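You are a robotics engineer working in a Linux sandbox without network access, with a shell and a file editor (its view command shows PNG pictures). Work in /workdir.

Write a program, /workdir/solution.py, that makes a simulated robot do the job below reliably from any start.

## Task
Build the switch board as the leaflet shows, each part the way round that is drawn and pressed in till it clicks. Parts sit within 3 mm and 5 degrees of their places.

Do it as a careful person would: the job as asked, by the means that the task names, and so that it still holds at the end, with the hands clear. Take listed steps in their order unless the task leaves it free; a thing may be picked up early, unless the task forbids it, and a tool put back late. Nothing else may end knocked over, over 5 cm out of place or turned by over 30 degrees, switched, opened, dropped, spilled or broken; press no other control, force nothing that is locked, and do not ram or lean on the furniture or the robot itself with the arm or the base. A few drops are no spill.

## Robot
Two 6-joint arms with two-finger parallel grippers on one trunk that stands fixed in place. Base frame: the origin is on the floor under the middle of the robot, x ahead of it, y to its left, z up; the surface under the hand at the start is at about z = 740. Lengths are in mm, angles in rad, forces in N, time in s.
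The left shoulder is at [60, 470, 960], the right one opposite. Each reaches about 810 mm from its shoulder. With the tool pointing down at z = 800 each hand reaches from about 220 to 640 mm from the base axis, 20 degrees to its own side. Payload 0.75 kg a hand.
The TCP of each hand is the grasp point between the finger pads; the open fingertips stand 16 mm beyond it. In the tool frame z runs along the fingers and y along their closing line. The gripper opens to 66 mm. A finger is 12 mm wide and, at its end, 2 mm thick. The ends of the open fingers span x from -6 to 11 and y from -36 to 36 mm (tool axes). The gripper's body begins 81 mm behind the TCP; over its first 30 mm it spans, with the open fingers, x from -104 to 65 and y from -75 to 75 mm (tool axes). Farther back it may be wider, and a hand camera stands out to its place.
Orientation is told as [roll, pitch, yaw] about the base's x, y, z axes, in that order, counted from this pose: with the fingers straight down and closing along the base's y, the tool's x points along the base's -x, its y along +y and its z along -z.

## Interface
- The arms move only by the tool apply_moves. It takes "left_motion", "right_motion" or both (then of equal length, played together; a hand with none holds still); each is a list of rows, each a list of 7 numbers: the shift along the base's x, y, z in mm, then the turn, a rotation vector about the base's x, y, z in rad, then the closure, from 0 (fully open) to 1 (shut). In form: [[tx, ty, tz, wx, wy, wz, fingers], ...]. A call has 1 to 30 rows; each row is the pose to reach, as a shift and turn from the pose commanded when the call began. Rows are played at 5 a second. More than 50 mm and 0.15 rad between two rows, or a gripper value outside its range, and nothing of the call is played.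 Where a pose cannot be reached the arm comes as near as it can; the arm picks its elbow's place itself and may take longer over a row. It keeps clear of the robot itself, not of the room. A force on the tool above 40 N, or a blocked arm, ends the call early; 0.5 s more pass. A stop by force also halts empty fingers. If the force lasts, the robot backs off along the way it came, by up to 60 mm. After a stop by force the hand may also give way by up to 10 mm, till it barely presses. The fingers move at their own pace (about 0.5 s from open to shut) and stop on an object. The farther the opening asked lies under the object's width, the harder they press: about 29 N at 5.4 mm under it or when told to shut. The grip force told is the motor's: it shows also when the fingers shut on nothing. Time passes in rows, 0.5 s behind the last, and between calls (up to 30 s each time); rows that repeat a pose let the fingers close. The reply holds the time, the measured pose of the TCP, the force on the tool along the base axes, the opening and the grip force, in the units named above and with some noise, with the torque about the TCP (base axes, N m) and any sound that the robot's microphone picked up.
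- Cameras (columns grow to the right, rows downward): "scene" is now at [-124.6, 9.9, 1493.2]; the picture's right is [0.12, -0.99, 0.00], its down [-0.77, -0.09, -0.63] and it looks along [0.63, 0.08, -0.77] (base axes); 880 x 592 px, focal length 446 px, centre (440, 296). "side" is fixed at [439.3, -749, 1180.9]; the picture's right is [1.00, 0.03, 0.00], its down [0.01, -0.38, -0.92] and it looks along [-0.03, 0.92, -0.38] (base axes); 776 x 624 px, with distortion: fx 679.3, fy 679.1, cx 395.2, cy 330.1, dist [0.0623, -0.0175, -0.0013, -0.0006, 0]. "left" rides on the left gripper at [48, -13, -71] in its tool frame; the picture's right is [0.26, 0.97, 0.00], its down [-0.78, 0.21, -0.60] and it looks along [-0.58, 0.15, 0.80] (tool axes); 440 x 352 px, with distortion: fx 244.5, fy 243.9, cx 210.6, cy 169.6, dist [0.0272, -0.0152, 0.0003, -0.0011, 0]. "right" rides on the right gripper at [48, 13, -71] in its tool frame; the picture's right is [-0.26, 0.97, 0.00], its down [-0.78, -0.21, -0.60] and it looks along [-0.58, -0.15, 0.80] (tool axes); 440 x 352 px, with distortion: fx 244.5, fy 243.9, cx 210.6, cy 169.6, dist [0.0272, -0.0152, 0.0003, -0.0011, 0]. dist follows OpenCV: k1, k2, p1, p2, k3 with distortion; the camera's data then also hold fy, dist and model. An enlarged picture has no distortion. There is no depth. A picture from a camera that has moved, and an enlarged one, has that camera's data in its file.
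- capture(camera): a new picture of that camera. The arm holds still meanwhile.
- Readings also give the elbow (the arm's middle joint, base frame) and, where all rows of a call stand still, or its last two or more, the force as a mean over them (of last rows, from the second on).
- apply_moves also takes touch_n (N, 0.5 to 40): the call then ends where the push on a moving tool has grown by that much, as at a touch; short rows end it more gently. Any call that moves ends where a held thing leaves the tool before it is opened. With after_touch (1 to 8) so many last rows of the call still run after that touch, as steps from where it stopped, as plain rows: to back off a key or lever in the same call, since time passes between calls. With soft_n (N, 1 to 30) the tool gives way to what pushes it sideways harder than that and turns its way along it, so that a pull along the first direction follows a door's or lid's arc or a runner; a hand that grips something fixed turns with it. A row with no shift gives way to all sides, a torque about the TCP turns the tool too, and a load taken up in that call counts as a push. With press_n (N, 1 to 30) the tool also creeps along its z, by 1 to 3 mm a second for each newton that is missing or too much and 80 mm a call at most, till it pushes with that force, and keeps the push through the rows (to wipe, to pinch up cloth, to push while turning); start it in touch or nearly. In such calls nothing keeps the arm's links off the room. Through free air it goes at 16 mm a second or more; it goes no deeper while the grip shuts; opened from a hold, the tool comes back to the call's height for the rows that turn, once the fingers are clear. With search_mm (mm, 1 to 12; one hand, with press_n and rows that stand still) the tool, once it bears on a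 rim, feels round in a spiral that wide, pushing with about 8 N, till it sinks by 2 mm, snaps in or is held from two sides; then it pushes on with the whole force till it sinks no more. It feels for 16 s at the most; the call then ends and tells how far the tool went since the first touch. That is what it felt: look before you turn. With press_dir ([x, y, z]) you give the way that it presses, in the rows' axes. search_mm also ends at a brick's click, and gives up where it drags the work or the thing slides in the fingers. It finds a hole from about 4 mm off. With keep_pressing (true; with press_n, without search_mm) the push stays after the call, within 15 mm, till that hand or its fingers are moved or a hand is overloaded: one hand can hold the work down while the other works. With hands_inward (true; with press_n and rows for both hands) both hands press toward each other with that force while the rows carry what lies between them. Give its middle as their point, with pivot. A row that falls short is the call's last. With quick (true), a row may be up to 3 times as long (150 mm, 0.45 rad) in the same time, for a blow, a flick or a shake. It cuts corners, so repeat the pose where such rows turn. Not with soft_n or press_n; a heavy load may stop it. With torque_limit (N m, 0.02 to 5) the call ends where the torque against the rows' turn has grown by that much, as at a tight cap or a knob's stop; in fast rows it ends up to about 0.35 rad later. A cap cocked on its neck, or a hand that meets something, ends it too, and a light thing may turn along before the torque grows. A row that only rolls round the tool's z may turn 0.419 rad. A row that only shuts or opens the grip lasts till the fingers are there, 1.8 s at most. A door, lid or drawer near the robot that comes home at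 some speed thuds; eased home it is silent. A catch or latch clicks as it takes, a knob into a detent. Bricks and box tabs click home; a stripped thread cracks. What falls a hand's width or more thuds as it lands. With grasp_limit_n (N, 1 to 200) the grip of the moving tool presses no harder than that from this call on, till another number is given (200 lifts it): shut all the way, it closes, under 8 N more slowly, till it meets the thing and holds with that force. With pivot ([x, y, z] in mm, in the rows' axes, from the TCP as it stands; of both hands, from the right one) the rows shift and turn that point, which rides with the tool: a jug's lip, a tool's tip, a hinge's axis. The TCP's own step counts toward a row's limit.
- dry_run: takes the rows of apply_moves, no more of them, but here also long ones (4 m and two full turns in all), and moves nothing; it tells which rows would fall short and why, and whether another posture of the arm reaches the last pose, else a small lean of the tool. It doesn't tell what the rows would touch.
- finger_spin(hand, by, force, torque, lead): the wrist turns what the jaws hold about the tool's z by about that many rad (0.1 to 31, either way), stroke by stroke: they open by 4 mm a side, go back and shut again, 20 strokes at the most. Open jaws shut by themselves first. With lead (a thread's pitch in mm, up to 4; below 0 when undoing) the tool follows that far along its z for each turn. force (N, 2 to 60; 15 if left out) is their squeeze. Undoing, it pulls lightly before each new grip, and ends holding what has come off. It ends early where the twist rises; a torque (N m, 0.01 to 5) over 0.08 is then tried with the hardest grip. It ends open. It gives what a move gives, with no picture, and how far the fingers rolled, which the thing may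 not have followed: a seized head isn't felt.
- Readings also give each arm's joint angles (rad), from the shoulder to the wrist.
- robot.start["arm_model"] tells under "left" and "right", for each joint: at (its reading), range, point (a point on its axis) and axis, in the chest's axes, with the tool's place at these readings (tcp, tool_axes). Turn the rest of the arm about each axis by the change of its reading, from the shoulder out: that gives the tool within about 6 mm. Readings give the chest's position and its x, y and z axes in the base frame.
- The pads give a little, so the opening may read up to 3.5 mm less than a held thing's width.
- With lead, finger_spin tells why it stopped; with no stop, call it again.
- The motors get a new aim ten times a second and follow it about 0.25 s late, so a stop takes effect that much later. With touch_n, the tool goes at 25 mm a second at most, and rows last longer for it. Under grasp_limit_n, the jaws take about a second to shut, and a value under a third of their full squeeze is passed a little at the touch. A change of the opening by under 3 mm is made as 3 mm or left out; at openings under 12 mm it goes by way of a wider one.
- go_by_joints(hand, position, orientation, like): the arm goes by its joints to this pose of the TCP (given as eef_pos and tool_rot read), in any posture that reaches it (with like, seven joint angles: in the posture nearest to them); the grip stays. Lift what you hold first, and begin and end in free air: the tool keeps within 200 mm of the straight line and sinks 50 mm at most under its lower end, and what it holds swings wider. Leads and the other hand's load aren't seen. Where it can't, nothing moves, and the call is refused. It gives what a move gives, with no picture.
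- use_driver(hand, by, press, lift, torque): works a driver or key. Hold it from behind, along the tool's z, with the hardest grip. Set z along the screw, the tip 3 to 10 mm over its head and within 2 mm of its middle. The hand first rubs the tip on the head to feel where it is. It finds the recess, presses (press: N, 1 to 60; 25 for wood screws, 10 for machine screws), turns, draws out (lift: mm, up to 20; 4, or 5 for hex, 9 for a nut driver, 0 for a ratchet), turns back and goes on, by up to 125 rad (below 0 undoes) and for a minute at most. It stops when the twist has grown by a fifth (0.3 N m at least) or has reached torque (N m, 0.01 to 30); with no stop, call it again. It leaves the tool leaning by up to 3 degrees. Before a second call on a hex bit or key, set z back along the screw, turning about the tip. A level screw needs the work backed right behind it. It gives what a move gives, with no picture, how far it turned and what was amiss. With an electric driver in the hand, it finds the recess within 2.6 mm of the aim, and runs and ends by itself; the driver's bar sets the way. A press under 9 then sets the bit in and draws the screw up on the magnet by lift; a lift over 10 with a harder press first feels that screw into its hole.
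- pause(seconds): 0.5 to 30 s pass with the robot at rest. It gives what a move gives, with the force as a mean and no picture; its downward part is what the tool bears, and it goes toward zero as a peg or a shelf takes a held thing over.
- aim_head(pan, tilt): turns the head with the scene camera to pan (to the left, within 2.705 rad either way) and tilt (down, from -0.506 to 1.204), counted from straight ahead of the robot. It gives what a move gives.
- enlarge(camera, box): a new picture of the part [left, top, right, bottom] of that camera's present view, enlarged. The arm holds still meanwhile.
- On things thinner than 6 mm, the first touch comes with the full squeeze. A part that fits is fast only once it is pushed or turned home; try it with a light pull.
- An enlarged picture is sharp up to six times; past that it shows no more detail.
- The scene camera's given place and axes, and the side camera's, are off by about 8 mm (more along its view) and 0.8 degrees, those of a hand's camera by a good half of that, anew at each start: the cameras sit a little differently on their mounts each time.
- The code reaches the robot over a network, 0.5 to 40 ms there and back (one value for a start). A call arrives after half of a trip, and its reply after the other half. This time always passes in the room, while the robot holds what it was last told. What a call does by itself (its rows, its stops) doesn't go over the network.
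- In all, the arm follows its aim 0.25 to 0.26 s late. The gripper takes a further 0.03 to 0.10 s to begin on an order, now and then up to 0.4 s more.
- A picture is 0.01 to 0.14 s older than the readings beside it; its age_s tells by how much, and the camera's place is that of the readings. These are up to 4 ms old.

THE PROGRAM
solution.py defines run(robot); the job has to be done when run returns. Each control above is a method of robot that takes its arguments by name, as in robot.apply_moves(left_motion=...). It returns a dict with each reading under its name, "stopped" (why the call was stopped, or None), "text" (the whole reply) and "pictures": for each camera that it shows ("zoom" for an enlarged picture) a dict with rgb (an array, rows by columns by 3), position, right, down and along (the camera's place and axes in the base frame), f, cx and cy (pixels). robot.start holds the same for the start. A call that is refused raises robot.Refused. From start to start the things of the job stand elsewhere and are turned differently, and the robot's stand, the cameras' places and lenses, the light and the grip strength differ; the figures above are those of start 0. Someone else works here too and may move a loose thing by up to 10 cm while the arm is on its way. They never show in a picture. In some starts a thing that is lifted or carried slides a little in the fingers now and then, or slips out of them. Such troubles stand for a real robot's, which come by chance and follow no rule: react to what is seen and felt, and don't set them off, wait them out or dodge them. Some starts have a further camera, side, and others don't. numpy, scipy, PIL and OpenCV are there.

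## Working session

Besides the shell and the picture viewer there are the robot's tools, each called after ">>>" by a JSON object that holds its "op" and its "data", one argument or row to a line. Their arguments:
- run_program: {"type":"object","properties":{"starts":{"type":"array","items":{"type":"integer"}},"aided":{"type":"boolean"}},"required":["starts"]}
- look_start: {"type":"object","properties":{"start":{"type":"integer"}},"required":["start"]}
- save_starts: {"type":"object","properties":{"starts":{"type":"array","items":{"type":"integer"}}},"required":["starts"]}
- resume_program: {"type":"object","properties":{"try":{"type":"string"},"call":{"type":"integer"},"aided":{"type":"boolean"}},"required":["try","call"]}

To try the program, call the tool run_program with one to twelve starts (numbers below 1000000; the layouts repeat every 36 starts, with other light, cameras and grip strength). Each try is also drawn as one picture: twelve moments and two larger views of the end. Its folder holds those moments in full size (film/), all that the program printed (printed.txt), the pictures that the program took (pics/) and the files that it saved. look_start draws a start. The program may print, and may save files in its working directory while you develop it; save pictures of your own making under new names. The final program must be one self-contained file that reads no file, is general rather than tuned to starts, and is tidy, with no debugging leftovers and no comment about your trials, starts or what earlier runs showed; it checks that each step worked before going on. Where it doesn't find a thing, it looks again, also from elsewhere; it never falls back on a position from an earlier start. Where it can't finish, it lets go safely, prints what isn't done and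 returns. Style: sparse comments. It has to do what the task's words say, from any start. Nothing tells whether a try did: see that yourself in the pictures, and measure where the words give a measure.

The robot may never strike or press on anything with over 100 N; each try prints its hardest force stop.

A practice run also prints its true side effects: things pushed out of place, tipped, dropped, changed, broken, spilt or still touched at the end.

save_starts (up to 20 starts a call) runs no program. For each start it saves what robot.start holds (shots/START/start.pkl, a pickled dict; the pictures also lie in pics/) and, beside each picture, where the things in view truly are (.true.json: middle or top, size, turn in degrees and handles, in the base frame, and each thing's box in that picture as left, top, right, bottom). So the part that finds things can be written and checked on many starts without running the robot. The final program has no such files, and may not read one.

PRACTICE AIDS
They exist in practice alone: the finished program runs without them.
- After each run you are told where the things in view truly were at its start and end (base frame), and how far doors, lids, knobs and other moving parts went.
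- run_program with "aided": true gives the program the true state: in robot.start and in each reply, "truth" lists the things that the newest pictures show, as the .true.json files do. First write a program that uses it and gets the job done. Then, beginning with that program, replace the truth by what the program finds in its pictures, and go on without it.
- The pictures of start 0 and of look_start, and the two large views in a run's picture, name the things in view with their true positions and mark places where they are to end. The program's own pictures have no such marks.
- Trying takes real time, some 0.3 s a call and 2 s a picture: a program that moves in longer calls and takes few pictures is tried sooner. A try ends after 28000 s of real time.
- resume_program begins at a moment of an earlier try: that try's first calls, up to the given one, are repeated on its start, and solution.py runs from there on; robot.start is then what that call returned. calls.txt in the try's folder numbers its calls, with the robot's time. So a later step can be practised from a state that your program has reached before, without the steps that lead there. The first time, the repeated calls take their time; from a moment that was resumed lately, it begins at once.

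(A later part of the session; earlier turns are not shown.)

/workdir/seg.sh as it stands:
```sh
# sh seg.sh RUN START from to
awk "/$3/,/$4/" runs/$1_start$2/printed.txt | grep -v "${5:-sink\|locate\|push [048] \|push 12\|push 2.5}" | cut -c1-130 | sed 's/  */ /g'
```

>>> {"op": "run_program", "data": {
  "starts": [46,49,50,60,38,41,42,44]
}}

```text
start 46: the program ran to its end; ended at 1377 s after 870 calls; force stops 3, the hardest at 40 N; side effects: none; picture: runs/021_start46/film.png
truly, at the start (base frame, mm): neutral link middle [399.0, -162.0, 751.0], turned 83.0 degrees; earth link middle [444.0, -94.0, 751.0], turned 79.0 degrees; grid frame middle [577.0, 430.0, 756.0], turned -178.0 degrees; three-pin outlet middle [680.0, 190.0, 754.0], turned -95.0 degrees; three-pin outlet middle [479.0, -182.0, 754.0], turned -107.0 degrees; fan regulator middle [408.0, 350.0, 759.0], turned -140.0 degrees; light switch middle [585.0, 210.0, 756.0], turned -24.0 degrees; light switch middle [425.0, 176.0, 756.0], turned 90.0 degrees; light switch middle [463.0, -3.0, 756.0], turned -24.0 degrees; light switch middle [486.0, 208.0, 756.0], turned 55.0 degrees; light switch middle [501.0, -265.0, 756.0], turned -162.0 degrees; light switch middle [414.0, -349.0, 756.0], turned 150.0 degrees; fuse base middle [386.0, -17.0, 754.0], turned -18.0 degrees; neon indicator middle [415.0, 232.0, 754.0], turned 8.0 degrees; bell push middle [399.0, -265.0, 756.0], turned -120.0 degrees; aerial outlet middle [387.0, -82.0, 757.0], turned 81.0 degrees
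truly, at the end (base frame, mm): neutral link middle [605.0, 85.0, 761.0], turned -90.0 degrees; earth link middle [605.0, -5.0, 761.0], turned 90.0 degrees; grid frame middle [605.0, 40.0, 797.0], turned -90.0 degrees; three-pin outlet middle [650.0, 40.0, 793.0], turned -90.0 degrees; three-pin outlet middle [479.0, -182.0, 754.0], turned -107.0 degrees; fan regulator middle [408.0, 350.0, 759.0], turned -140.0 degrees; light switch middle [585.0, 210.0, 756.0], turned -24.0 degrees; light switch middle [425.0, 176.0, 756.0], turned 90.0 degrees; light switch middle [463.0, -3.0, 756.0], turned -24.0 degrees; light switch middle [486.0, 208.0, 756.0], turned 55.0 degrees; light switch middle [501.0, -265.0, 756.0], turned -162.0 degrees; light switch middle [650.0, 6.0, 795.0], turned 90.0 degrees; fuse base middle [650.0, -17.0, 793.0], turned -91.0 degrees; neon indicator middle [650.0, -39.0, 793.0], turned -90.0 degrees; bell push middle [399.0, -265.0, 756.0], turned -120.0 degrees; aerial outlet middle [387.0, -82.0, 757.0], turned 81.0 degrees
                                                                                                                                                                                                                                                                                                                                                                                                                                                                                                                                                                                                                                                                                                                                                                                                                                                                                                                                                                                                                                                                                                                                                                                                                                                                                                                                                                                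                                                                                                                                                                                                                                                                                                                                                                                                                                                                                                                                                                                                                                                                                                                                                                                                                                                                                                                                                                                                                                                                                                                                                              
MB 583 cpu 218 t 1377.1
not done: ['fuse carrier'] 0

start 49: the program ran to its end; ended at 1001 s after 624 calls; force stops 0; side effects: none; picture: runs/021_start49/film.png
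truly, at the start (base frame, mm): neutral link middle [384.0, -323.0, 751.0], turned -89.0 degrees; earth link middle [459.0, 159.0, 751.0], turned 31.0 degrees; grid frame middle [630.0, 325.0, 758.0], turned -90.0 degrees; three-pin outlet middle [387.0, 85.0, 754.0], turned -122.0 degrees; three-pin outlet middle [405.0, -157.0, 754.0], turned -147.0 degrees; fan regulator middle [451.0, -23.0, 759.0], turned 104.0 degrees; light switch middle [582.0, 492.0, 756.0], turned -131.0 degrees; light switch middle [599.0, 174.0, 756.0], turned 117.0 degrees; light switch middle [508.0, 386.0, 756.0], turned -95.0 degrees; light switch middle [497.0, -168.0, 756.0], turned 47.0 degrees; light switch middle [466.0, -93.0, 756.0], turned -75.0 degrees; light switch middle [401.0, -240.0, 756.0], turned -157.0 degrees; fuse base middle [367.0, -24.0, 754.0], turned -118.0 degrees; neon indicator middle [478.0, 248.0, 754.0], turned -32.0 degrees; bell push middle [476.0, -244.0, 756.0], turned -171.0 degrees; aerial outlet middle [390.0, 255.0, 757.0], turned 51.0 degrees
truly, at the end (base frame, mm): neutral link middle [605.0, 85.0, 761.0], turned -90.0 degrees; earth link middle [605.0, -5.0, 761.0], turned 90.0 degrees; grid frame middle [605.0, 40.0, 797.0], turned -89.0 degrees; three-pin outlet middle [650.0, 41.0, 793.0], turned -89.0 degrees; three-pin outlet middle [405.0, -157.0, 754.0], turned -147.0 degrees; fan regulator middle [451.0, -23.0, 759.0], turned 104.0 degrees; light switch middle [582.0, 492.0, 756.0], turned -131.0 degrees; light switch middle [599.0, 174.0, 756.0], turned 117.0 degrees; light switch middle [508.0, 386.0, 756.0], turned -95.0 degrees; light switch middle [497.0, -168.0, 756.0], turned 47.0 degrees; light switch middle [466.0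, -93.0, 756.0], turned -75.0 degrees; light switch middle [650.0, 7.0, 795.0], turned 91.0 degrees; fuse base middle [651.0, -16.0, 793.0], turned -89.0 degrees; neon indicator middle [651.0, -38.0, 793.0], turned -89.0 degrees; bell push middle [476.0, -244.0, 756.0], turned -171.0 degrees; aerial outlet middle [390.0, 255.0, 757.0], turned 51.0 degrees
                                                                                                                                                                                                                                                                                                                                                                                                                                                                                                                                                                                                                                                                                                                                                                                                                                                                                                                                                                                                                                                                                                                                                                                                                                                                                                                                                                                                                                                                                                                                                                                                                                                                                                                                                                                                                                                                                                                                                                                                                                                                                                                          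                                                                                                                                                                                                                                                                                                                                                                                                                                  
MB 398 cpu 141 t 1001.3
not done: [] 0

start 50: the program ran to its end; ended at 971 s after 628 calls; force stops 0; side effects: none; picture: runs/021_start50/film.png
truly, at the start (base frame, mm): neutral link middle [427.0, -25.0, 751.0], turned -77.0 degrees; earth link middle [442.0, 370.0, 751.0], turned 146.0 degrees; grid frame middle [629.0, 366.0, 758.0], turned 100.0 degrees; three-pin outlet middle [452.0, 133.0, 754.0], turned 43.0 degrees; three-pin outlet middle [439.0, -110.0, 754.0], turned -79.0 degrees; fan regulator middle [466.0, 259.0, 759.0], turned -19.0 degrees; light switch middle [488.0, 430.0, 756.0], turned 163.0 degrees; light switch middle [378.0, 140.0, 756.0], turned 8.0 degrees; light switch middle [402.0, 213.0, 756.0], turned 158.0 degrees; light switch middle [384.0, 4.0, 756.0], turned -176.0 degrees; light switch middle [397.0, -263.0, 756.0], turned -164.0 degrees; light switch middle [472.0, -171.0, 756.0], turned 60.0 degrees; fuse base middle [462.0, 47.0, 754.0], turned -156.0 degrees; neon indicator middle [430.0, 530.0, 754.0], turned -80.0 degrees; bell push middle [408.0, -162.0, 756.0], turned -89.0 degrees; aerial outlet middle [496.0, -54.0, 757.0], turned 90.0 degrees
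truly, at the end (base frame, mm): neutral link middle [605.0, 135.0, 761.0], turned -90.0 degrees; earth link middle [606.0, 45.0, 761.0], turned 90.0 degrees; grid frame middle [605.0, 90.0, 797.0], turned -90.0 degrees; three-pin outlet middle [452.0, 133.0, 754.0], turned 43.0 degrees; three-pin outlet middle [650.0, 90.0, 793.0], turned -90.0 degrees; fan regulator middle [466.0, 259.0, 759.0], turned -19.0 degrees; light switch middle [651.0, 56.0, 795.0], turned -90.0 degrees; light switch middle [378.0, 140.0, 756.0], turned 8.0 degrees; light switch middle [402.0, 213.0, 756.0], turned 158.0 degrees; light switch middle [384.0, 4.0, 756.0], turned -176.0 degrees; light switch middle [397.0, -263.0, 756.0], turned -164.0 degrees; light switch middle [472.0, -171.0, 756.0], turned 60.0 degrees; fuse base middle [651.0, 34.0, 793.0], turned -90.0 degrees; neon indicator middle [651.0, 11.0, 793.0], turned 90.0 degrees; bell push middle [408.0, -162.0, 756.0], turned -89.0 degrees; aerial outlet middle [496.0, -54.0, 757.0], turned 90.0 degrees
                                                                                                                                                                                                                                                                                                                                                                                                                                                                                                                                                                                                                                                                                                                                                                                                                                                                                                                                                                                                                                                                                                                                                                                                                                                                                                                                                                                     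                                                                                                                                                                                                                                                                                                                                                                                                                                                                                                                                                                                                                                                                                                                                                                                                                                                                                                                                                                                                                                                                                                                                                                        
MB 368 cpu 127 t 971.0
not done: [] 0

start 60: the program ran to its end; ended at 896 s after 562 calls; force stops 0; side effects: none; picture: runs/021_start60/film.png
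truly, at the start (base frame, mm): neutral link middle [489.0, -143.0, 751.0], turned 11.0 degrees; earth link middle [383.0, 596.0, 751.0], turned -65.0 degrees; grid frame middle [626.0, 430.0, 758.0], turned -91.0 degrees; three-pin outlet middle [417.0, 294.0, 754.0], turned 107.0 degrees; three-pin outlet middle [384.0, -49.0, 754.0], turned -165.0 degrees; fan regulator middle [440.0, 451.0, 759.0], turned -112.0 degrees; light switch middle [489.0, 575.0, 756.0], turned 160.0 degrees; light switch middle [468.0, 369.0, 756.0], turned 131.0 degrees; light switch middle [406.0, 71.0, 756.0], turned -13.0 degrees; light switch middle [384.0, 165.0, 756.0], turned -41.0 degrees; light switch middle [394.0, -191.0, 756.0], turned -119.0 degrees; light switch middle [466.0, -26.0, 756.0], turned 19.0 degrees; fuse base middle [469.0, 100.0, 754.0], turned -152.0 degrees; neon indicator middle [619.0, 566.0, 754.0], turned 106.0 degrees; bell push middle [460.0, -221.0, 756.0], turned -90.0 degrees; aerial outlet middle [360.0, 394.0, 757.0], turned -175.0 degrees
truly, at the end (base frame, mm): neutral link middle [605.0, 185.0, 761.0], turned -90.0 degrees; earth link middle [605.0, 95.0, 761.0], turned 90.0 degrees; grid frame middle [605.0, 140.0, 797.0], turned -90.0 degrees; three-pin outlet middle [650.0, 140.0, 793.0], turned -90.0 degrees; three-pin outlet middle [384.0, -49.0, 754.0], turned -165.0 degrees; fan regulator middle [440.0, 451.0, 759.0], turned -112.0 degrees; light switch middle [489.0, 575.0, 756.0], turned 160.0 degrees; light switch middle [468.0, 369.0, 756.0], turned 131.0 degrees; light switch middle [406.0, 71.0, 756.0], turned -13.0 degrees; light switch middle [650.0, 107.0, 795.0], turned -90.0 degrees; light switch middle [394.0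, -191.0, 756.0], turned -119.0 degrees; light switch middle [466.0, -26.0, 756.0], turned 19.0 degrees; fuse base middle [650.0, 84.0, 793.0], turned -90.0 degrees; neon indicator middle [650.0, 62.0, 793.0], turned 90.0 degrees; bell push middle [460.0, -221.0, 756.0], turned -90.0 degrees; aerial outlet middle [360.0, 394.0, 757.0], turned -175.0 degrees
                                                                                                                                                                                                                                                                                                                                                                                                                                                                                                                                                                                                                                                                                                                                                                                                                                                                                                                                                                                                                                                                                                                                                                                                                                                                                                                                                                                                                                                                                                                                                                                                                                                                                                                                                                                                                                                                                                                                                                                                                                                                                                                        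                                                                                                                                                                                                                                                                                                                                                                                                                                     
MB 361 cpu 120 t 896.5
not done: [] 0

start 38: the program ran to its end; ended at 1390 s after 639 calls; force stops 0; side effects: none; picture: runs/021_start38/film.png
truly, at the start (base frame, mm): neutral link middle [453.0, -398.0, 751.0], turned -138.0 degrees; earth link middle [413.0, 412.0, 751.0], turned -50.0 degrees; grid frame middle [578.0, 279.0, 758.0], turned -90.0 degrees; three-pin outlet middle [330.0, 72.0, 754.0], turned 161.0 degrees; three-pin outlet middle [358.0, -175.0, 754.0], turned -109.0 degrees; fan regulator middle [346.0, 320.0, 759.0], turned -124.0 degrees; light switch middle [323.0, 426.0, 756.0], turned 79.0 degrees; light switch middle [379.0, -64.0, 756.0], turned -14.0 degrees; light switch middle [331.0, 144.0, 756.0], turned 155.0 degrees; light switch middle [376.0, -401.0, 756.0], turned -86.0 degrees; light switch middle [388.0, -255.0, 756.0], turned -168.0 degrees; light switch middle [444.0, -255.0, 756.0], turned -104.0 degrees; fuse base middle [434.0, 12.0, 754.0], turned -10.0 degrees; neon indicator middle [410.0, 108.0, 754.0], turned 34.0 degrees; bell push middle [501.0, -150.0, 756.0], turned 127.0 degrees; aerial outlet middle [338.0, 224.0, 757.0], turned -85.0 degrees
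truly, at the end (base frame, mm): neutral link middle [453.0, -398.0, 751.0], turned -138.0 degrees; earth link middle [413.0, 412.0, 751.0], turned -50.0 degrees; grid frame middle [555.0, -10.0, 797.0], turned -90.0 degrees; three-pin outlet middle [330.0, 72.0, 754.0], turned 161.0 degrees; three-pin outlet middle [358.0, -175.0, 754.0], turned -109.0 degrees; fan regulator middle [510.0, -10.0, 798.0], turned -90.0 degrees; light switch middle [323.0, 426.0, 756.0], turned 79.0 degrees; light switch middle [509.0, 46.0, 795.0], turned -90.0 degrees; light switch middle [434.0, 46.0, 752.0], turned 25.0 degrees; light switch middle [376.0, -401.0, 756.0], turned -86.0 degrees; light switch middle [388.0, -255.0, 756.0], turned -168.0 degrees; light switch middle [444.0, -255.0, 756.0], turned -104.0 degrees; fuse base middle [598.0, -89.0, 808.0], turned 124.0 degrees; neon indicator middle [400.0, 128.0, 754.0], turned 28.0 degrees; bell push middle [501.0, -150.0, 756.0], turned 127.0 degrees; aerial outlet middle [338.0, 224.0, 757.0], turned -85.0 degrees
                                                                                                                                                                                                                                                                                                                                                                                                                                                                                                                                                                                                                                                                                                                                                                                                                                                                                                                                                                                                                                                                                                                                                                                                                                                                                                                                                                       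                                                                                                                                                                                                                                                                                                                                                                                                                                                                                                                                                                                                                                                                                                                                                                                                                                                                                                                                                                                                                                                                                                                         
MB 639 cpu 609 t 1390.0
not done: ['neutral link', 'fuse base', 'fuse carrier', 'knob', 'cover'] 0

start 41: the program ran to its end; ended at 1392 s after 748 calls; force stops 0; side effects: none; picture: runs/021_start41/film.png
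truly, at the start (base frame, mm): neutral link middle [394.0, 83.0, 751.0], turned 77.0 degrees; earth link middle [394.0, 302.0, 751.0], turned 35.0 degrees; grid frame middle [528.0, 305.0, 758.0], turned -89.0 degrees; three-pin outlet middle [474.0, 487.0, 754.0], turned -26.0 degrees; three-pin outlet middle [322.0, -129.0, 754.0], turned 62.0 degrees; fan regulator middle [396.0, 416.0, 759.0], turned -72.0 degrees; light switch middle [312.0, 193.0, 756.0], turned 39.0 degrees; light switch middle [323.0, -64.0, 756.0], turned -80.0 degrees; light switch middle [303.0, 289.0, 756.0], turned -139.0 degrees; light switch middle [327.0, 1.0, 756.0], turned 36.0 degrees; light switch middle [399.0, -155.0, 756.0], turned 6.0 degrees; light switch middle [365.0, -315.0, 756.0], turned -53.0 degrees; fuse base middle [297.0, -205.0, 754.0], turned -8.0 degrees; neon indicator middle [396.0, 229.0, 754.0], turned 155.0 degrees; bell push middle [289.0, -338.0, 756.0], turned -163.0 degrees; aerial outlet middle [306.0, 80.0, 757.0], turned 3.0 degrees
truly, at the end (base frame, mm): neutral link middle [394.0, 83.0, 751.0], turned 77.0 degrees; earth link middle [394.0, 302.0, 751.0], turned 35.0 degrees; grid frame middle [505.0, 40.0, 797.0], turned -90.0 degrees; three-pin outlet middle [474.0, 487.0, 754.0], turned -26.0 degrees; three-pin outlet middle [322.0, -129.0, 754.0], turned 63.0 degrees; fan regulator middle [460.0, 40.0, 798.0], turned 90.0 degrees; light switch middle [312.0, 193.0, 756.0], turned 39.0 degrees; light switch middle [460.0, 96.0, 795.0], turned -90.0 degrees; light switch middle [303.0, 289.0, 756.0], turned -139.0 degrees; light switch middle [384.0, 38.0, 756.0], turned 59.0 degrees; light switch middle [399.0, -156.0, 756.0], turned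 7.0 degrees; light switch middle [365.0, -315.0, 756.0], turned -53.0 degrees; fuse base middle [550.0, -16.0, 793.0], turned 90.0 degrees; neon indicator middle [396.0, 229.0, 754.0], turned 155.0 degrees; bell push middle [289.0, -338.0, 756.0], turned -163.0 degrees; aerial outlet middle [306.0, 80.0, 757.0], turned 3.0 degrees
                                                                                                                                                                                                                                                                                                                                                                                                                                                                                                                                                                                                                                                                                                                                                                                                                                                                                                                                                                                                                                                                                                                                                                                                                                                                                                                                                                                                                                                                                                                                                                                                                                                                                                                                                                                                                                                                                                                                                                                                                                                                                                                                                  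                                                                                                                                                                                                                                                                                                                                                           
MB 618 cpu 637 t 1392.0
not done: ['neutral link', 'fuse carrier', 'knob', 'cover'] 0

start 42: the program ran to its end; ended at 1388 s after 728 calls; force stops 0; side effects: none; picture: runs/021_start42/film.png
truly, at the start (base frame, mm): neutral link middle [328.0, 213.0, 751.0], turned -107.0 degrees; earth link middle [394.0, 203.0, 751.0], turned 1.0 degrees; grid frame middle [609.0, 395.0, 758.0], turned -90.0 degrees; three-pin outlet middle [440.0, 455.0, 754.0], turned 83.0 degrees; three-pin outlet middle [330.0, -71.0, 754.0], turned -169.0 degrees; fan regulator middle [351.0, 445.0, 759.0], turned -19.0 degrees; light switch middle [391.0, 552.0, 756.0], turned 10.0 degrees; light switch middle [354.0, 82.0, 756.0], turned -80.0 degrees; light switch middle [338.0, -11.0, 756.0], turned 68.0 degrees; light switch middle [366.0, -147.0, 756.0], turned -76.0 degrees; light switch middle [399.0, -206.0, 756.0], turned -86.0 degrees; light switch middle [452.0, -123.0, 756.0], turned 29.0 degrees; fuse base middle [398.0, -86.0, 754.0], turned -176.0 degrees; neon indicator middle [399.0, 273.0, 754.0], turned -89.0 degrees; bell push middle [432.0, 71.0, 756.0], turned 179.0 degrees; aerial outlet middle [406.0, 2.0, 757.0], turned -146.0 degrees
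truly, at the end (base frame, mm): neutral link middle [328.0, 213.0, 751.0], turned -107.0 degrees; earth link middle [393.0, 203.0, 751.0], turned 1.0 degrees; grid frame middle [555.0, 90.0, 797.0], turned -90.0 degrees; three-pin outlet middle [440.0, 455.0, 754.0], turned 83.0 degrees; three-pin outlet middle [330.0, -71.0, 754.0], turned -169.0 degrees; fan regulator middle [510.0, 90.0, 798.0], turned 90.0 degrees; light switch middle [391.0, 552.0, 756.0], turned 10.0 degrees; light switch middle [354.0, 266.0, 756.0], turned 42.0 degrees; light switch middle [509.0, 146.0, 795.0], turned 90.0 degrees; light switch middle [366.0, -147.0, 756.0], turned -76.0 degrees; light switch middle [399.0, -206.0, 756.0], turned -86.0 degrees; light switch middle [452.0, -123.0, 756.0], turned 29.0 degrees; fuse base middle [381.0, -29.0, 750.0], turned 134.0 degrees; neon indicator middle [398.0, 276.0, 754.0], turned -103.0 degrees; bell push middle [433.0, 72.0, 756.0], turned 180.0 degrees; aerial outlet middle [407.0, 2.0, 757.0], turned -141.0 degrees
                                                                                                                                                                                                                                                                                                                                                                                                                                                                                                                                                                                                                                                                                                                                                                                                                                                                                                                                                                                                                                                                                                                                                                                                                                                                                                                                                                                 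                                                                                                                                                                                                                                                                                                                                                                                                                                                                                                                                                                                                                                                                                                                                                                                                                                                                                                                                                                                                                                                                                                               
MB 599 cpu 651 t 1388.2
not done: ['neutral link', 'fuse base', 'fuse carrier', 'knob', 'cover'] 0

start 44: the program ran to its end; ended at 1361 s after 598 calls; force stops 0; side effects: none; picture: runs/021_start44/film.png
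truly, at the start (base frame, mm): neutral link middle [347.0, 290.0, 751.0], turned 134.0 degrees; earth link middle [411.0, 420.0, 751.0], turned -178.0 degrees; grid frame middle [634.0, 543.0, 758.0], turned 170.0 degrees; three-pin outlet middle [498.0, 356.0, 754.0], turned -132.0 degrees; three-pin outlet middle [354.0, -226.0, 754.0], turned 94.0 degrees; fan regulator middle [391.0, 657.0, 759.0], turned -20.0 degrees; light switch middle [399.0, 371.0, 756.0], turned -74.0 degrees; light switch middle [442.0, 197.0, 756.0], turned 11.0 degrees; light switch middle [363.0, 221.0, 756.0], turned 99.0 degrees; light switch middle [443.0, -55.0, 756.0], turned -70.0 degrees; light switch middle [353.0, -3.0, 756.0], turned 111.0 degrees; light switch middle [368.0, 108.0, 756.0], turned 32.0 degrees; fuse base middle [402.0, 495.0, 754.0], turned 85.0 degrees; neon indicator middle [433.0, 281.0, 754.0], turned 98.0 degrees; bell push middle [426.0, -112.0, 756.0], turned 36.0 degrees; aerial outlet middle [333.0, 357.0, 757.0], turned -58.0 degrees
truly, at the end (base frame, mm): neutral link middle [347.0, 290.0, 751.0], turned 134.0 degrees; earth link middle [411.0, 420.0, 751.0], turned -178.0 degrees; grid frame middle [554.0, 190.0, 797.0], turned -90.0 degrees; three-pin outlet middle [499.0, 353.0, 754.0], turned -128.0 degrees; three-pin outlet middle [354.0, -226.0, 754.0], turned 94.0 degrees; fan regulator middle [525.0, 388.0, 770.0], turned 154.0 degrees; light switch middle [399.0, 371.0, 756.0], turned -74.0 degrees; light switch middle [442.0, 197.0, 756.0], turned 11.0 degrees; light switch middle [509.0, 247.0, 796.0], turned 90.0 degrees; light switch middle [443.0, -55.0, 756.0], turned -70.0 degrees; light switch middle [353.0, -3.0, 756.0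], turned 111.0 degrees; light switch middle [368.0, 108.0, 756.0], turned 32.0 degrees; fuse base middle [402.0, 495.0, 754.0], turned 85.0 degrees; neon indicator middle [434.0, 282.0, 754.0], turned 95.0 degrees; bell push middle [426.0, -112.0, 756.0], turned 36.0 degrees; aerial outlet middle [333.0, 357.0, 757.0], turned -58.0 degrees
                                                                                                                                                                                                                                                                                                                                                                                                                                                                                                                                                                                                                                                                                                                                                                                                                                                                                                                                                                                                                                                                                                                                                                                                                                                                                                                                                                                                                                                                                                                                                                                                                                                                                                                                                                                                                                                                                                                                                                                                                                                                                                                                         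                                                                                                                                                                                                                                                                                                                                
MB 583 cpu 759 t 1360.7
not done: ['neutral link', 'regulator', 'switch', 'fuse base', 'fuse carrier', 'knob', 'cover'] 0
```

```bash
cd /workdir; cp -r src tmp/src_021; python3 brief.py 021 46 49 50 60 | cut -c1-330
```

```text
== 46
79 neutral link R w50 t-15 s105,61 stage !SETBACK the neutral link is not where it was
96 neutral link R w14 t-30 s119,56 stage
142 neutral link L w50 t30 s132,9 |z8.8 |z11.4 |z1.6 P40 snap18
248 earth link L w51 t-44 s35,1 |z4.3 P44 snap18
344 frame L w11 t0 s76,73 stage
389 frame L w18 t40 s78,40 !SETBACK the frame is not where it was
403 frame L w18 t40 s89,41 |z2.3 P40 snap21
476 outlet L w44 t30 s25,112 stage
517 outlet L w44 t62 s54,8 |z5.8 P48 snap18
582 switch R w22~ t55 s300,-10 !SETBACK stopped in row 2 (right hand): the force on the tool passed its lim pop !MEND frame P40 snap27 P55 snap12
715 fuse base R w22~ t55 s192,7 (held 0.68 [1.2, -0.3, -0.7, -2.9, -0.1, 0.9]) |z16.4 |z19.8 |z17.9 |z16.2 !SETBACK stopped in row 3 (right hand): the force on the tool passed its lim
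859 fuse base R w22~ t-48 s185,2 |z7.1 P48 P62 snap18
959 neon L w22 t0 s168,50 stage
1001 neon R w22 t55 s62,10 |z6.9 P48 snap12
1073 fuse carrier L w14 t0 s206,74 stage
1117 fuse carrier R w14~ t55 s51,5 (held 0.68 [0.8, -0.1, -0.9, -2.6, 0.6, 0.6]) |z6.4 |z8.5 |z6.4 |z7.2 |z7. |z7.2 !SETBACK the fuse carrier does not go in
1271 fuse carrier L w32 t48 s170,75 stage !lies [416.8 81.4 751.5 -90.8 -0.1 0.4]
1293 fuse carrier L w32 t55 s169,156 stage !lies [420.5 80.5 749.3 -98.9 -1.3 -0.7] (held 0.73 [-0.1, 0.1, -1.3, -0.5, -9.5, 0.1])
1336 fuse carrier L w14 t-15 s206,106 stage (held 0.6 [1.2, -0.2, -4.4, -0.3, -14.0, -0.2]) !not done: ['fuse carrier'] 0
== 49
81 neutral link R w14 t-15 s219,65 stage
121 neutral link L w50 t30 s39,10 |z2.1 P40 snap21
198 earth link L w52 t-44 s186,-4 |z6.5 (held 0.41 [1.4, 0.1, 1.4, 0.1, 3.8, 1.2]) |z4.3 P48 snap15
294 frame L w18 t-30 s96,31 |z2.7 P44 snap27
378 outlet L w44 t55 s251,4 |z6.1 pop |z18.2 |z15.6 !MEND frame P44 snap24 P48 snap15
519 switch R w22~ t55 s148,-13 |z11.6 P55 !SETBACK the switch is not where it was P55 P55 P55 snap12
677 fuse base R w22~ t55 s46,3 (held 0.76 [1.4, -0.1, 0.5, -2.9, 6.2, 0.0]) |z10.6 P48 snap15
750 neon L w22 t-15 s123,55 stage
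791 neon R w22 t62 s97,8 |z7.3 P48 snap12
867 fuse carrier L w14 t-15 s245,65 stage
910 fuse carrier R w14~ t55 s67,0 (held 0.49 [1.0, -0.1, -1.5, -4.7, -0.4, 0.8]) |z3.5 P48 snap18 !not done: [] 0
== 50
78 neutral link R w14 t-15 s53,114 stage
123 neutral link L w50 t30 s60,44 |z1.8 P30 snap18
193 earth link L w52 t-40 s250,24 |z1.7 P40 snap18
269 frame L w11 t-15 s36,40 stage
319 frame L w11 t-40 s44,18 |z3.1 P40 snap24
393 outlet R w44 t-15 s104,51 stage
434 outlet L w44 t55 s54,29 |z11.8 P44 snap18
510 switch L w22 t55 s72,16 |z8.3 P48 snap8
587 fuse base L w22 t15 s65,210 stage
633 fuse base L w22 t62 s109,3 |z11. pop !MEND frame P40 !MEND switch P48 snap15 P48 snap15
755 neon L w22 t-15 s161,180 stage
795 neon L w22~ t62 s79,0 |z9.3 P55 snap12
857 fuse carrier L w14~ t55 s167,11 |z7.8 |z8.9 |z3.3 P48 snap15 !not done: [] 0
== 60
80 neutral link R w14 t15 s107,68 stage
117 neutral link L w14 t40 s48,23 (held 0.26 [-0.6, 0.4, -0.6, 0.0, 0.4, 0.2]) |z5.8 |z7.9 |z1.6 P30 snap21
238 earth link L w50~ t-30 s132,30 (held 0.33 [-0.1, -0.1, 0.6, -2.9, -0.5, -0.2]) |z1.7 P40 snap18
319 frame L w11 t30 s14,23 |z4.5 |z2.3 P30 snap30
413 outlet L w44 t40 s83,35 |z10.6 P40 snap18
493 switch L w22 t48 s107,29 |z11.7 P40 snap12
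570 fuse base L w22 t55 s185,22 (held 0.73 [0.6, 0.0, 1.5, 0.2, 3.0, 0.1]) |z10.7 P44 snap12
644 neon L w22 t15 s82,170 stage
688 neon L w22 t55 s92,16 |z18. |z9.6 P48 snap15
774 fuse carrier L w14 t0 s143,148 stage
817 fuse carrier L w14 t55 s76,25 (held 0.29 [-0.4, 0.0, -0.3, 0.0, 0.0, -0.0]) |z1.2 P44 snap18 !not done: [] 0
```

```bash
cd /workdir && python3 brief.py 021 38 41 42 44 | sed 's/!around \(left\|right\) [0-9]* [0-9]* missing \[[^]]*\]/A/g' | cut -c1-420
```

```text
== 38 A A A A A A A A A A !SETBACK no neutral link is in sight A A A A A A A A A A !SETBACK no neutral link is in sight A A A A A A A A A A !SETBACK no neutral link is in sight
492 frame L w11 t48 s66,29 |z5. |z3.1 P40 snap30
587 regulator L w44 t40 s257,35 !DROP 0.8 [466.3 52.3 850.4] !SETBACK dropped
629 regulator L w44 t48 s134,36 !lies [438.2 49.8 758.1 -111.9 9.5 131.1] |z7.4 P30 snap18
722 switch L w22 t30 s119,56 !DROP 0.88 [492.9 58.6 847.5] !SETBACK dropped
764 switch L w50 t55 s55,94 stage !lies [420.1 43.4 754.4 50.6 78.6 92.8] !SETBACK the fingers did not get round the switch !no way [422.7 43.5 750.8 51.8 80.2 91.7] False
806 switch L w44 t30 s44,51 |z7.2 P30 snap15
897 fuse base R w22 t30 s90,23 !DROP 0.95 [580.2 -57.3 856.5] !SETBACK dropped
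944 fuse base R w22 t-135 s29,68 stage !lies [491.6 27. 818.5 0.4 93.3 1.7]
980 fuse base R w22 t-135 s43,69 stage !lies [493.3 22.1 817.7 3. 88.6 3.4] !SETBACK the fingers missed the fuse base
1016 fuse base L w22 t135 s54,72 stage !lies [491.4 26.9 818.7 0.3 93.3 1.8]
1047 fuse base R w22 t135 s31,72 stage !lies [488.2 23.5 826.6 -3.3 104.4 9.6] !SETBACK the fuse base is not where it was
1079 fuse base L w22 t135 s54,72 stage !lies [491.5 27. 818.5 0.3 93.3 1.7]
1102 fuse base R w22 t135 s45,73 stage !lies [498. 25.8 812.9 -1.9 78.6 3.6]
1130 fuse base L w22 t135 s84,76 stage !lies [494.3 28.9 810.2 2.7 84.6 -5.5]
1159 fuse base R w22 t135 s39,78 stage !lies [487.5 27.9 803.4 1.9 90.6 3.] !no way [497.7 28.9 788.2 0.9 86.4 1.9] False !SETBACK no grip takes the fuse base to its place
1203 fuse base L w22 t135 s55,72 stage !lies [490.4 27. 819.8 0.5 93.1 1.4] !SETBACK the fingers missed the fuse base
1246 fuse base L w22 t135 s51,72 stage !lies [489.8 26.8 820.4 0.4 93. 3.1]
1274 fuse base R w22 t-135 s36,70 stage !lies [497.5 24.9 822.2 -3.7 95.2 6.4] !SETBACK the fingers missed the fuse base
1317 fuse base L w22 t135 s52,72 stage !lies [493.5 27. 816.5 0.2 93.3 1.7]
1341 fuse carrier L w14 t-30 s49,66 stage !not done: ['neutral link', 'fuse base', 'fuse carrier', 'knob', 'cover'] 0
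== 41 A A A A A A A A A A !SETBACK no neutral link is in sight A A A A A A A A A A !SETBACK no neutral link is in sight A A A A A A A A A A !SETBACK no neutral link is in sight
508 frame L w11 t-30 s128,53 |z2.9 P30 snap27
581 regulator L w44 t15 s232,53 !DROP 0.9 [465.2 90.4 851.3] !SETBACK dropped !survey: missing ['regulator'] box [500. 50.] A A
660 regulator L w44 t15 s63,50 !lies [460.4 92.6 796.1 0.4 -0.1 -159.] |z8. P15 snap21
745 switch L w22 t15 s113,93 !DROP 0.42 [380. 45.8 845.6] !SETBACK dropped
782 switch L w44 t15 s55,90 |z6.3 P15 snap15
860 fuse base R w22 t48 s91,35 !DROP 0.26 [367.7 -154.4 847.8] !SETBACK dropped
898 fuse base R w44 t62 s14,32 !lies [381.3 -104.1 748.6 22.9 106.9 119.2] !SETBACK the fuse base is not where it was
931 fuse base R w44 t62 s13,32 !lies [381.4 -104.1 748.5 22.9 106.9 119.2] (held 0.67 [0.8, -0.5, -2.9, 2.1, -1.4, 0.1]) |z18.2 |z18.5 |z18.9 |z7. P40 snap15
1074 fuse carrier R w14 t40 s44,27 !DROP 0.88 [519. 16.8 856.1] !SETBACK dropped !no way [567.4 -151.8 739. -4.3 28.7 -177.3] False !SETBACK no grip takes the fuse carrier to its place !survey: missing ['fuse carrier'] box [500. 50.]
1118 knob R w29 t30 s134,50 !DROP 0.85 [461.1 6.3 851.7] !SETBACK dropped !survey: missing ['fuse carrier'] box [500. 50.] !no way [494.2 8.3 763.9 -45.5 -76. 119.3] False !SETBACK no grip takes the knob to its place !no way [576.4 -158.8 741.4 -10.6 3.1 -0.7] False !SETBACK no grip takes the fuse carrier to its place !survey: missing ['fuse carrier'] box [500. 50.] !no way [494.3 8.4 763.9 -47.8 -75.6 120.2] False !
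1369 knob L w29 t-55 s54,77 !lies [444.8 -51.8 810.7 -94.7 -1.9 0.4] !SETBACK the knob is not where it was !not done: ['neutral link', 'fuse carrier', 'knob', 'cover'] 0
== 42 A A A A A A A A A A !SETBACK no neutral link is in sight A A A A A A A A A A !SETBACK no neutral link is in sight A A A A A A A A A A !SETBACK no neutral link is in sight
491 frame L w11 t-30 s43,33 |z3.7 P30 snap27
566 regulator L w44 t15 s289,51 !DROP 0.51 [479.7 316.8 850.2] !SETBACK dropped
604 regulator L w44 t15 s165,44 |z7.6 P15 snap18
682 switch L w22 t15 s84,88 !DROP 0.78 [473.5 141.4 849.8] !SETBACK dropped
723 switch L w44 t15 s73,76 |z6.3 P15 snap12
800 fuse base L w22 t48 s78,23 !DROP 0.2 [399.3 -50.5 847.7] !SETBACK dropped !no way [364.6 -9.3 753.4 81.3 32.9 35.2] False !SETBACK no grip takes the fuse base to its place !no way [364.9 -9.3 753.1 81.2 32.9 35.2] False !SETBACK no grip takes the fuse base to its place
864 fuse base L w22 t-135 s126,114 stage !lies [490.2 127.5 825.1 -167.8 -0.2 3.2] !SETBACK the fingers missed the fuse base !survey: missing ['fuse base'] box [551. 99.]
911 fuse carrier L w14 t0 s227,156 stage
952 fuse carrier L w14 t55 s61,23 !DROP 0.73 [596.7 144.6 851.9] !SETBACK dropped !survey: missing ['fuse base'] box [551. 99.]
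985 fuse carrier R w32 t30 s44,65 stage !lies [513.4 -109.8 749.5 -6. 7.6 -0.8]
1012 fuse carrier R w32~ t30 s38,85 stage !lies [524.4 -110.9 751.5 -8.5 -0.1 -0.2] !SETBACK the fingers missed the fuse carrier
1035 fuse carrier R w32 t48 s65,47 stage !lies [513.2 -109.8 749.2 -6. 8.4 -0.9] !no way [521.2 -101.1 743.3 7.3 0.4 0.3] False !SETBACK no grip takes the fuse carrier to its place !survey: missing ['fuse carrier'] box [551. 99.]
1070 knob R w29 t48 s219,32 !DROP 0.67 [410.9 19.3 849.8] !SETBACK dropped !survey: missing ['fuse carrier'] box [551. 99.] !no way [417. 28. 754.5 58.2 121. 93.] False !SETBACK no grip takes the knob to its place !survey: missing ['fuse carrier'] box [551. 99.] !no way [417.3 28. 754.4 58.1 121.8 93.9] False !SETBACK no grip takes the knob to its place !survey: missing ['knob', 'fuse carrier'] box [551. 99.] A A A A
1345 cover R w19 t-30 s140,34 !DROP 0.49 [519.4 -116.7 852.9] !SETBACK dropped !not done: ['neutral link', 'fuse base', 'fuse carrier', 'knob', 'cover'] 0
== 44 A A A A A A A A A A !SETBACK no neutral link is in sight A A A A A A A A A A !SETBACK no neutral link is in sight A A A A A A A A A A !SETBACK no neutral link is in sight
490 frame L w11 t0 s20,34 |z3.1 P15 P15 snap24
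593 regulator L w44 t15 s184,100 !DROP 0.68 [528.9 356.6 852.5] !SETBACK dropped
637 regulator L w44 t30 s40,159 !lies [520.3 364.3 761.9 -28.1 61.7 38.3] !SETBACK the regulator is not where it was
664 regulator L w44 t55 s105,131 !lies [520.1 364.1 762.9 29. 74.6 118.4] !SETBACK the regulator is not where it was !survey: missing ['regulator'] box [558. 183.] A A A A A A A A A A !SETBACK no regulator is in sight
910 regulator L w44 t30 s38,159 !lies [521. 362.6 762.3 -29.8 60.5 27.3] !SETBACK the regulator is not where it was
936 regulator L w44 t55 s106,131 !lies [519.9 364.1 763.1 28.9 74.4 118.1] !SETBACK the regulator is not where it was !survey: missing ['regulator'] box [558. 183.] A A A A A A A A A A !SETBACK no regulator is in sight
1193 switch L w22 t15 s172,148 !DROP 0.15 [387.7 223.6 846.] !SETBACK dropped
1246 switch L w44 t62 s135,135 !lies [410. 257. 748.7 83.6 -1.7 -1.7] !SETBACK the switch is not where it was
1283 switch L w44 t48 s110,143 !lies [338.3 209.3 750.1 83.7 -4.3 -4.9] (held 0.66 [-1.2, 0.1, 4.0, -0.4, -0.6, 0.2]) |z16.4 |z8.1 !not done: ['neutral link', 'regulator', 'switch', 'fuse base', 'fuse carrie
```

```bash
cd /workdir && sh seg.sh 021 46 'STEP switch' 'STEP neon' 'locate\|push [048] \|push 12' | head -150
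```

```text
STEP switch [ 45. -33.8]
CARRY switch right cost 7.29 w 22 tilt 55 tip -0.09 [-13. 0. 25.] spare 300,-10 FINAL t 582.1
 fit switch 0.79 [ 0.5 0. 0.1 -0.1 -0.3 0.5]
 at grip [ 0.1 -0.2 0.9 -0.4 -0.1 0. ]
 opening 20.8 of 21.8
 held 0.66 [ 0.7 -0.3 0.1 -1.4 0.2 -0.2] open 20.8
 board 0.73 639 [ 0.6 0.3 0.2 0. -0.1 -0.1]
 sink [ 1.2 -0. 10.9]
 sink [0.8 0.6 9. ]
 sink [-0.2 -0.5 4.2]
 sink [-0.6 -0.6 -0.9]
 sink [-0.4 0. -4.5]
 sink [ 0.1 0.5 -5.9]
 sink [ 0.6 0.4 -6.6]
 sink [ 1. 0.3 -7.3]
 sink [ 1.1 0.5 -7.2]
time_s: 631.8
left_eef_pos: [271.9, 597.0, 1054.5]
left_tool_rot: [-0.014, 0.026, 0.028]
left_contact_force: [-0.5, 0.5, -0.3]
left_torque: [-0.08, -0.03, -0.01]
left_opening: 0.0
left_grip_force: 25.5
left_joint angles: [-0.539, -0.349, 0.0, 1.948, -0.002, 1.574, -0.511]
left_elbow: [20.0, 445.8, 1 [ 0.8 1.2 0.6 -0.9 0.7 1.5] insert
SETBACK stopped in row 2 (right hand): the force on the tool passed its limit at 40 N (the readings are from after the stop); the 
 heard: pop
time_s: 634.5
left_eef_pos: [272.0, 597.0, 1054.4]
left_tool_rot: [-0.014, 0.026, 0.028]
left_contact_force: [-0.9, -0.3, -0.1]
left_torque: [-0.09, 0.01, -0.01]
left_opening: 0.0
left_grip_force: 25.6
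left_joint angles: [-0.539, -0.349, 0.0, 1.948, -0.002, 1.574, -0.511]
left_elbow: [20.0, 445.8, 1 [ 0.8 1.2 0.6 -0.9 0.7 1.5] set
stopped in row 2 (right hand): the force on the tool passed its limit at 40 N (the readings are from after the stop); the commande
 found []
survey: missing [] box [613. 40.]
MEND frame
 press left tilt 40 spare 41
 fit frame 0.8 [ 0.1 -0.6 0.4 0. 0. 0.3]
 push 15 [-1. 1.1 0.5 0.7 0.4 0.1] [-2.9 1.4 15.7]
 push 18 [-1.5 1.9 0.6 0.9 0.7 0.4] [-4.3 4.7 18. ]
 push 21 [-1.8 2.2 0.5 1.2 1.3 0.5] [-9.6 7.8 22. ]
 push 24 [-1.8 2.4 0.4 1.3 1.3 0.5] [-2.9 0.5 23. ]
 heard: snap
 push 27 [-3.4 3.7 -0.7 1.8 2. 0.7] [-10.5 8.5 27.6]
 press left tilt 55 spare 13
 fit switch 0.75 [-3.1 -0.8 -8.7 -7.1 1.3 -0.6]
 heard: snap
STEP fuse base [ 45. -56.2]
CARRY fuse base right cost 4.43 w 22 tilt 55 tip -0.09 [-13. 0. 25.] spare 192,7 FINAL t 715.3
 fit fuse base 0.9 [ 0.6 0.2 -0.1 0. -0.2 -0. ]
 at grip [-0.4 0.3 1.2 -0.2 0. -0.4]
 opening 20.8 of 21.8
 held 0.68 [ 1.2 -0.3 -0.7 -2.9 -0.1 0.9] open 20.8
 board 0.69 555 [ 0.5 -0.2 -0.3 0. 0. 0.2]
 sink [ 0.1 0.5 11.2]
 sink [0.5 0.7 8.8]
 sink [-0.4 0.8 4.5]
 sink [-0.3 0.1 3.1]
 sink [ 0. -0. 0.9]
 sink [ 0.4 -0.8 -1.9]
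 sink [ 1.1 -0.3 -1.8]
 sink [ 1.3 -0.3 -1.9]
 push 2.5 [ 1.6 -0. 15. 0.8 -0.8 0.2]
 push 4.5 [ 1.6 -0. 15. 0.8 -0.8 0.2]
 held 0.74 [-0.1 -0.1 0.1 -0.1 0. 0.1] open 20.8
 there (0, 0) [ 2.4 -0.2 16.4 0.9 -0.8 0. ] low 12.0 False
 board 0.71 471 [ 1. -0.1 0.1 0. 0. 0.2]
 sink [ 3. 3.7 20.6]
 sink [ 2.9 3.4 17.6]
 sink [-0.1 0.8 3.4]
 sink [0.5 1.4 4.4]
 sink [0.6 1.4 4.6]
 push 2.5 [-0.9 1. 15.4 1.7 -1. 0.1]
 sink [-1.6 1. -inf]
 sink [-1.9 1.5 -inf]
 push 4.5 [-1.9 1.5 16.4 1.8 -0.9 -0.2]
 held 0.75 [-0.1 -0. 0.1 -0.2 -0.9 0.2] open 20.8
 there (0, 0) [ 0.1 1.5 19.8 2.4 -2.1 -0.5] low 12.1 False
 board 0.72 427 [ 0.6 0.4 -0.2 0. 0.1 0.2]
 sink [-0.9 -3.2 14.1]
 sink [ 1.9 2. 21.9]
 sink [ 2. 2.1 21.7]
 push 2.5 [ 0.5 -1.1 28.8 0.8 -0.7 -0.3]
 sink [-0.8 -1.1 -inf]
 sink [-0.8 -1. -inf]
 push 4.5 [-2.6 -4. 17.3 0.3 0. -0.5]
 sink [-3.8 -4.1 -inf]
 sink [-3.8 -4.2 -inf]
 held 0.73 [-0.1 -0. -0. -0.2 -0.9 0.2] open 20.8
 there (1.3, 0) [-1.8 -4.2 17.9 0.3 -0.6 -0.6] low 12.4 False
 board 0.72 440 [ 0.8 0.4 -0.1 0. -0. 0.3]
 sink [ 2.3 3.6 22.5]
 sink [ 0.5 3.2 18.9]
 sink [-0.5 0.5 10.2]
 sink [-0.1 0.5 6.4]
 sink [0.7 0.4 5.6]
 sink [-0.1 -0.9 1.4]
 sink [0.9 0.3 1.4]
 sink [0.9 0.1 1. ]
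 push 2.5 [-0.7 -0.7 15.3 2.2 -0.3 0.5]
 sink [ 0.9 -0.6 -inf]
 sink [ 0.8 -0.6 -inf]
 push 4.5 [-0.4 -0.5 15.1 2.2 -0.6 0.4]
 held 0.74 [-0.1 -0. 0. -0.2 -1. 0.3] open 20.8
 there (-1.3, 0) [ 0.9 -0.4 16.2 2.8 -0.9 0.3] low 12.4 False
 board 0.71 475 [ 0.6 -0.1 -0.1 0. 0. 0.2]
 sink [ 1.6 -0.3 20.2]
 sink [-0.4 -1.1 11.2]
 sink [-1. -0.1 11.1]
 sink [-0.4 0.2 8.8]
 sink [-0.1 -0.4 6.2]
 sink [ 0.7 -0.2 2.9]
 sink [ 0.1 -0.2 -0.2]
 sink [ 0.6 0. -0.9]
 sink [ 1.6 0.9 -1. ]
 sink [ 1.7 0.9 -1. ]
 push 2.5 [ 2. 2.2 16.3 1.8 -0.6 -0. ]
time_s: 826.7
left_eef_pos: [273.7, 596.2, 1052.7]
left_tool_rot: [-0.016, 0.007, 0.035]
left_contact_force: [-0.7, 0.1, -0.4]
left_mean force: [0.63, 0.18, 0.28]
left_torque: [0.01, 0.04, 0.0]
left_opening: 0.0
left_grip_force: 25.3
left_joint angles: [-0.541, -0.358, 0.0, 1.96, 0.01, 1.553, -0.508 [ 0.8 1.2 0.6 -0.8 0.8 1.3] insert
SETBACK stopped in row 3 (right hand): the force on the tool passed its limit at 40 N (the readings are from after the stop); the 
 held 0.6 [ 0.2 0.2 -0.2 -1.6 -1.2 -0.4] open 20.8
 set down [-0.2 -0.6 0.9 -0.9 0.1 -0.3]
 found []
survey: missing [] box [613. 40.]
CARRY fuse base right cost 5.76 w 22 tilt -48 tip 0.09 [13. 0. 25.] spare 185,2 FINAL t 859.3
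 fit fuse base 0.58 [ 0.1 0.3 0.2 0.3 0. -0.1]
 at grip [-0.4 -1.1 -1.8 0.2 -0.2 0.2]
 opening 21.1 of 21.8
 held 0.59 [-0.4 0.1 0.1 1.7 0.6 -0.2] open 21.1
 board 0.72 711 [-1.5 -0.5 0.2 0.1 0.2 0.3]
 sink [-0. 0.5 9.7]
 sink [ 0.5 -0. 5.7]
 sink [ 0.6 -0. 5.6]
 sink [2. 0.8 9.7]
 push 2.5 [-0.9 0.5 17.4 -2.6 0.6 -0.6]
 sink [-0.4 -0.3 -inf]
 sink [-0.5 -0.3 -inf]
 sink [-1.4 -0.8 -inf]
 held 0.51 [-0.3 0.1 -0.2 2.4 0.7 -0.1] open 20.8
```

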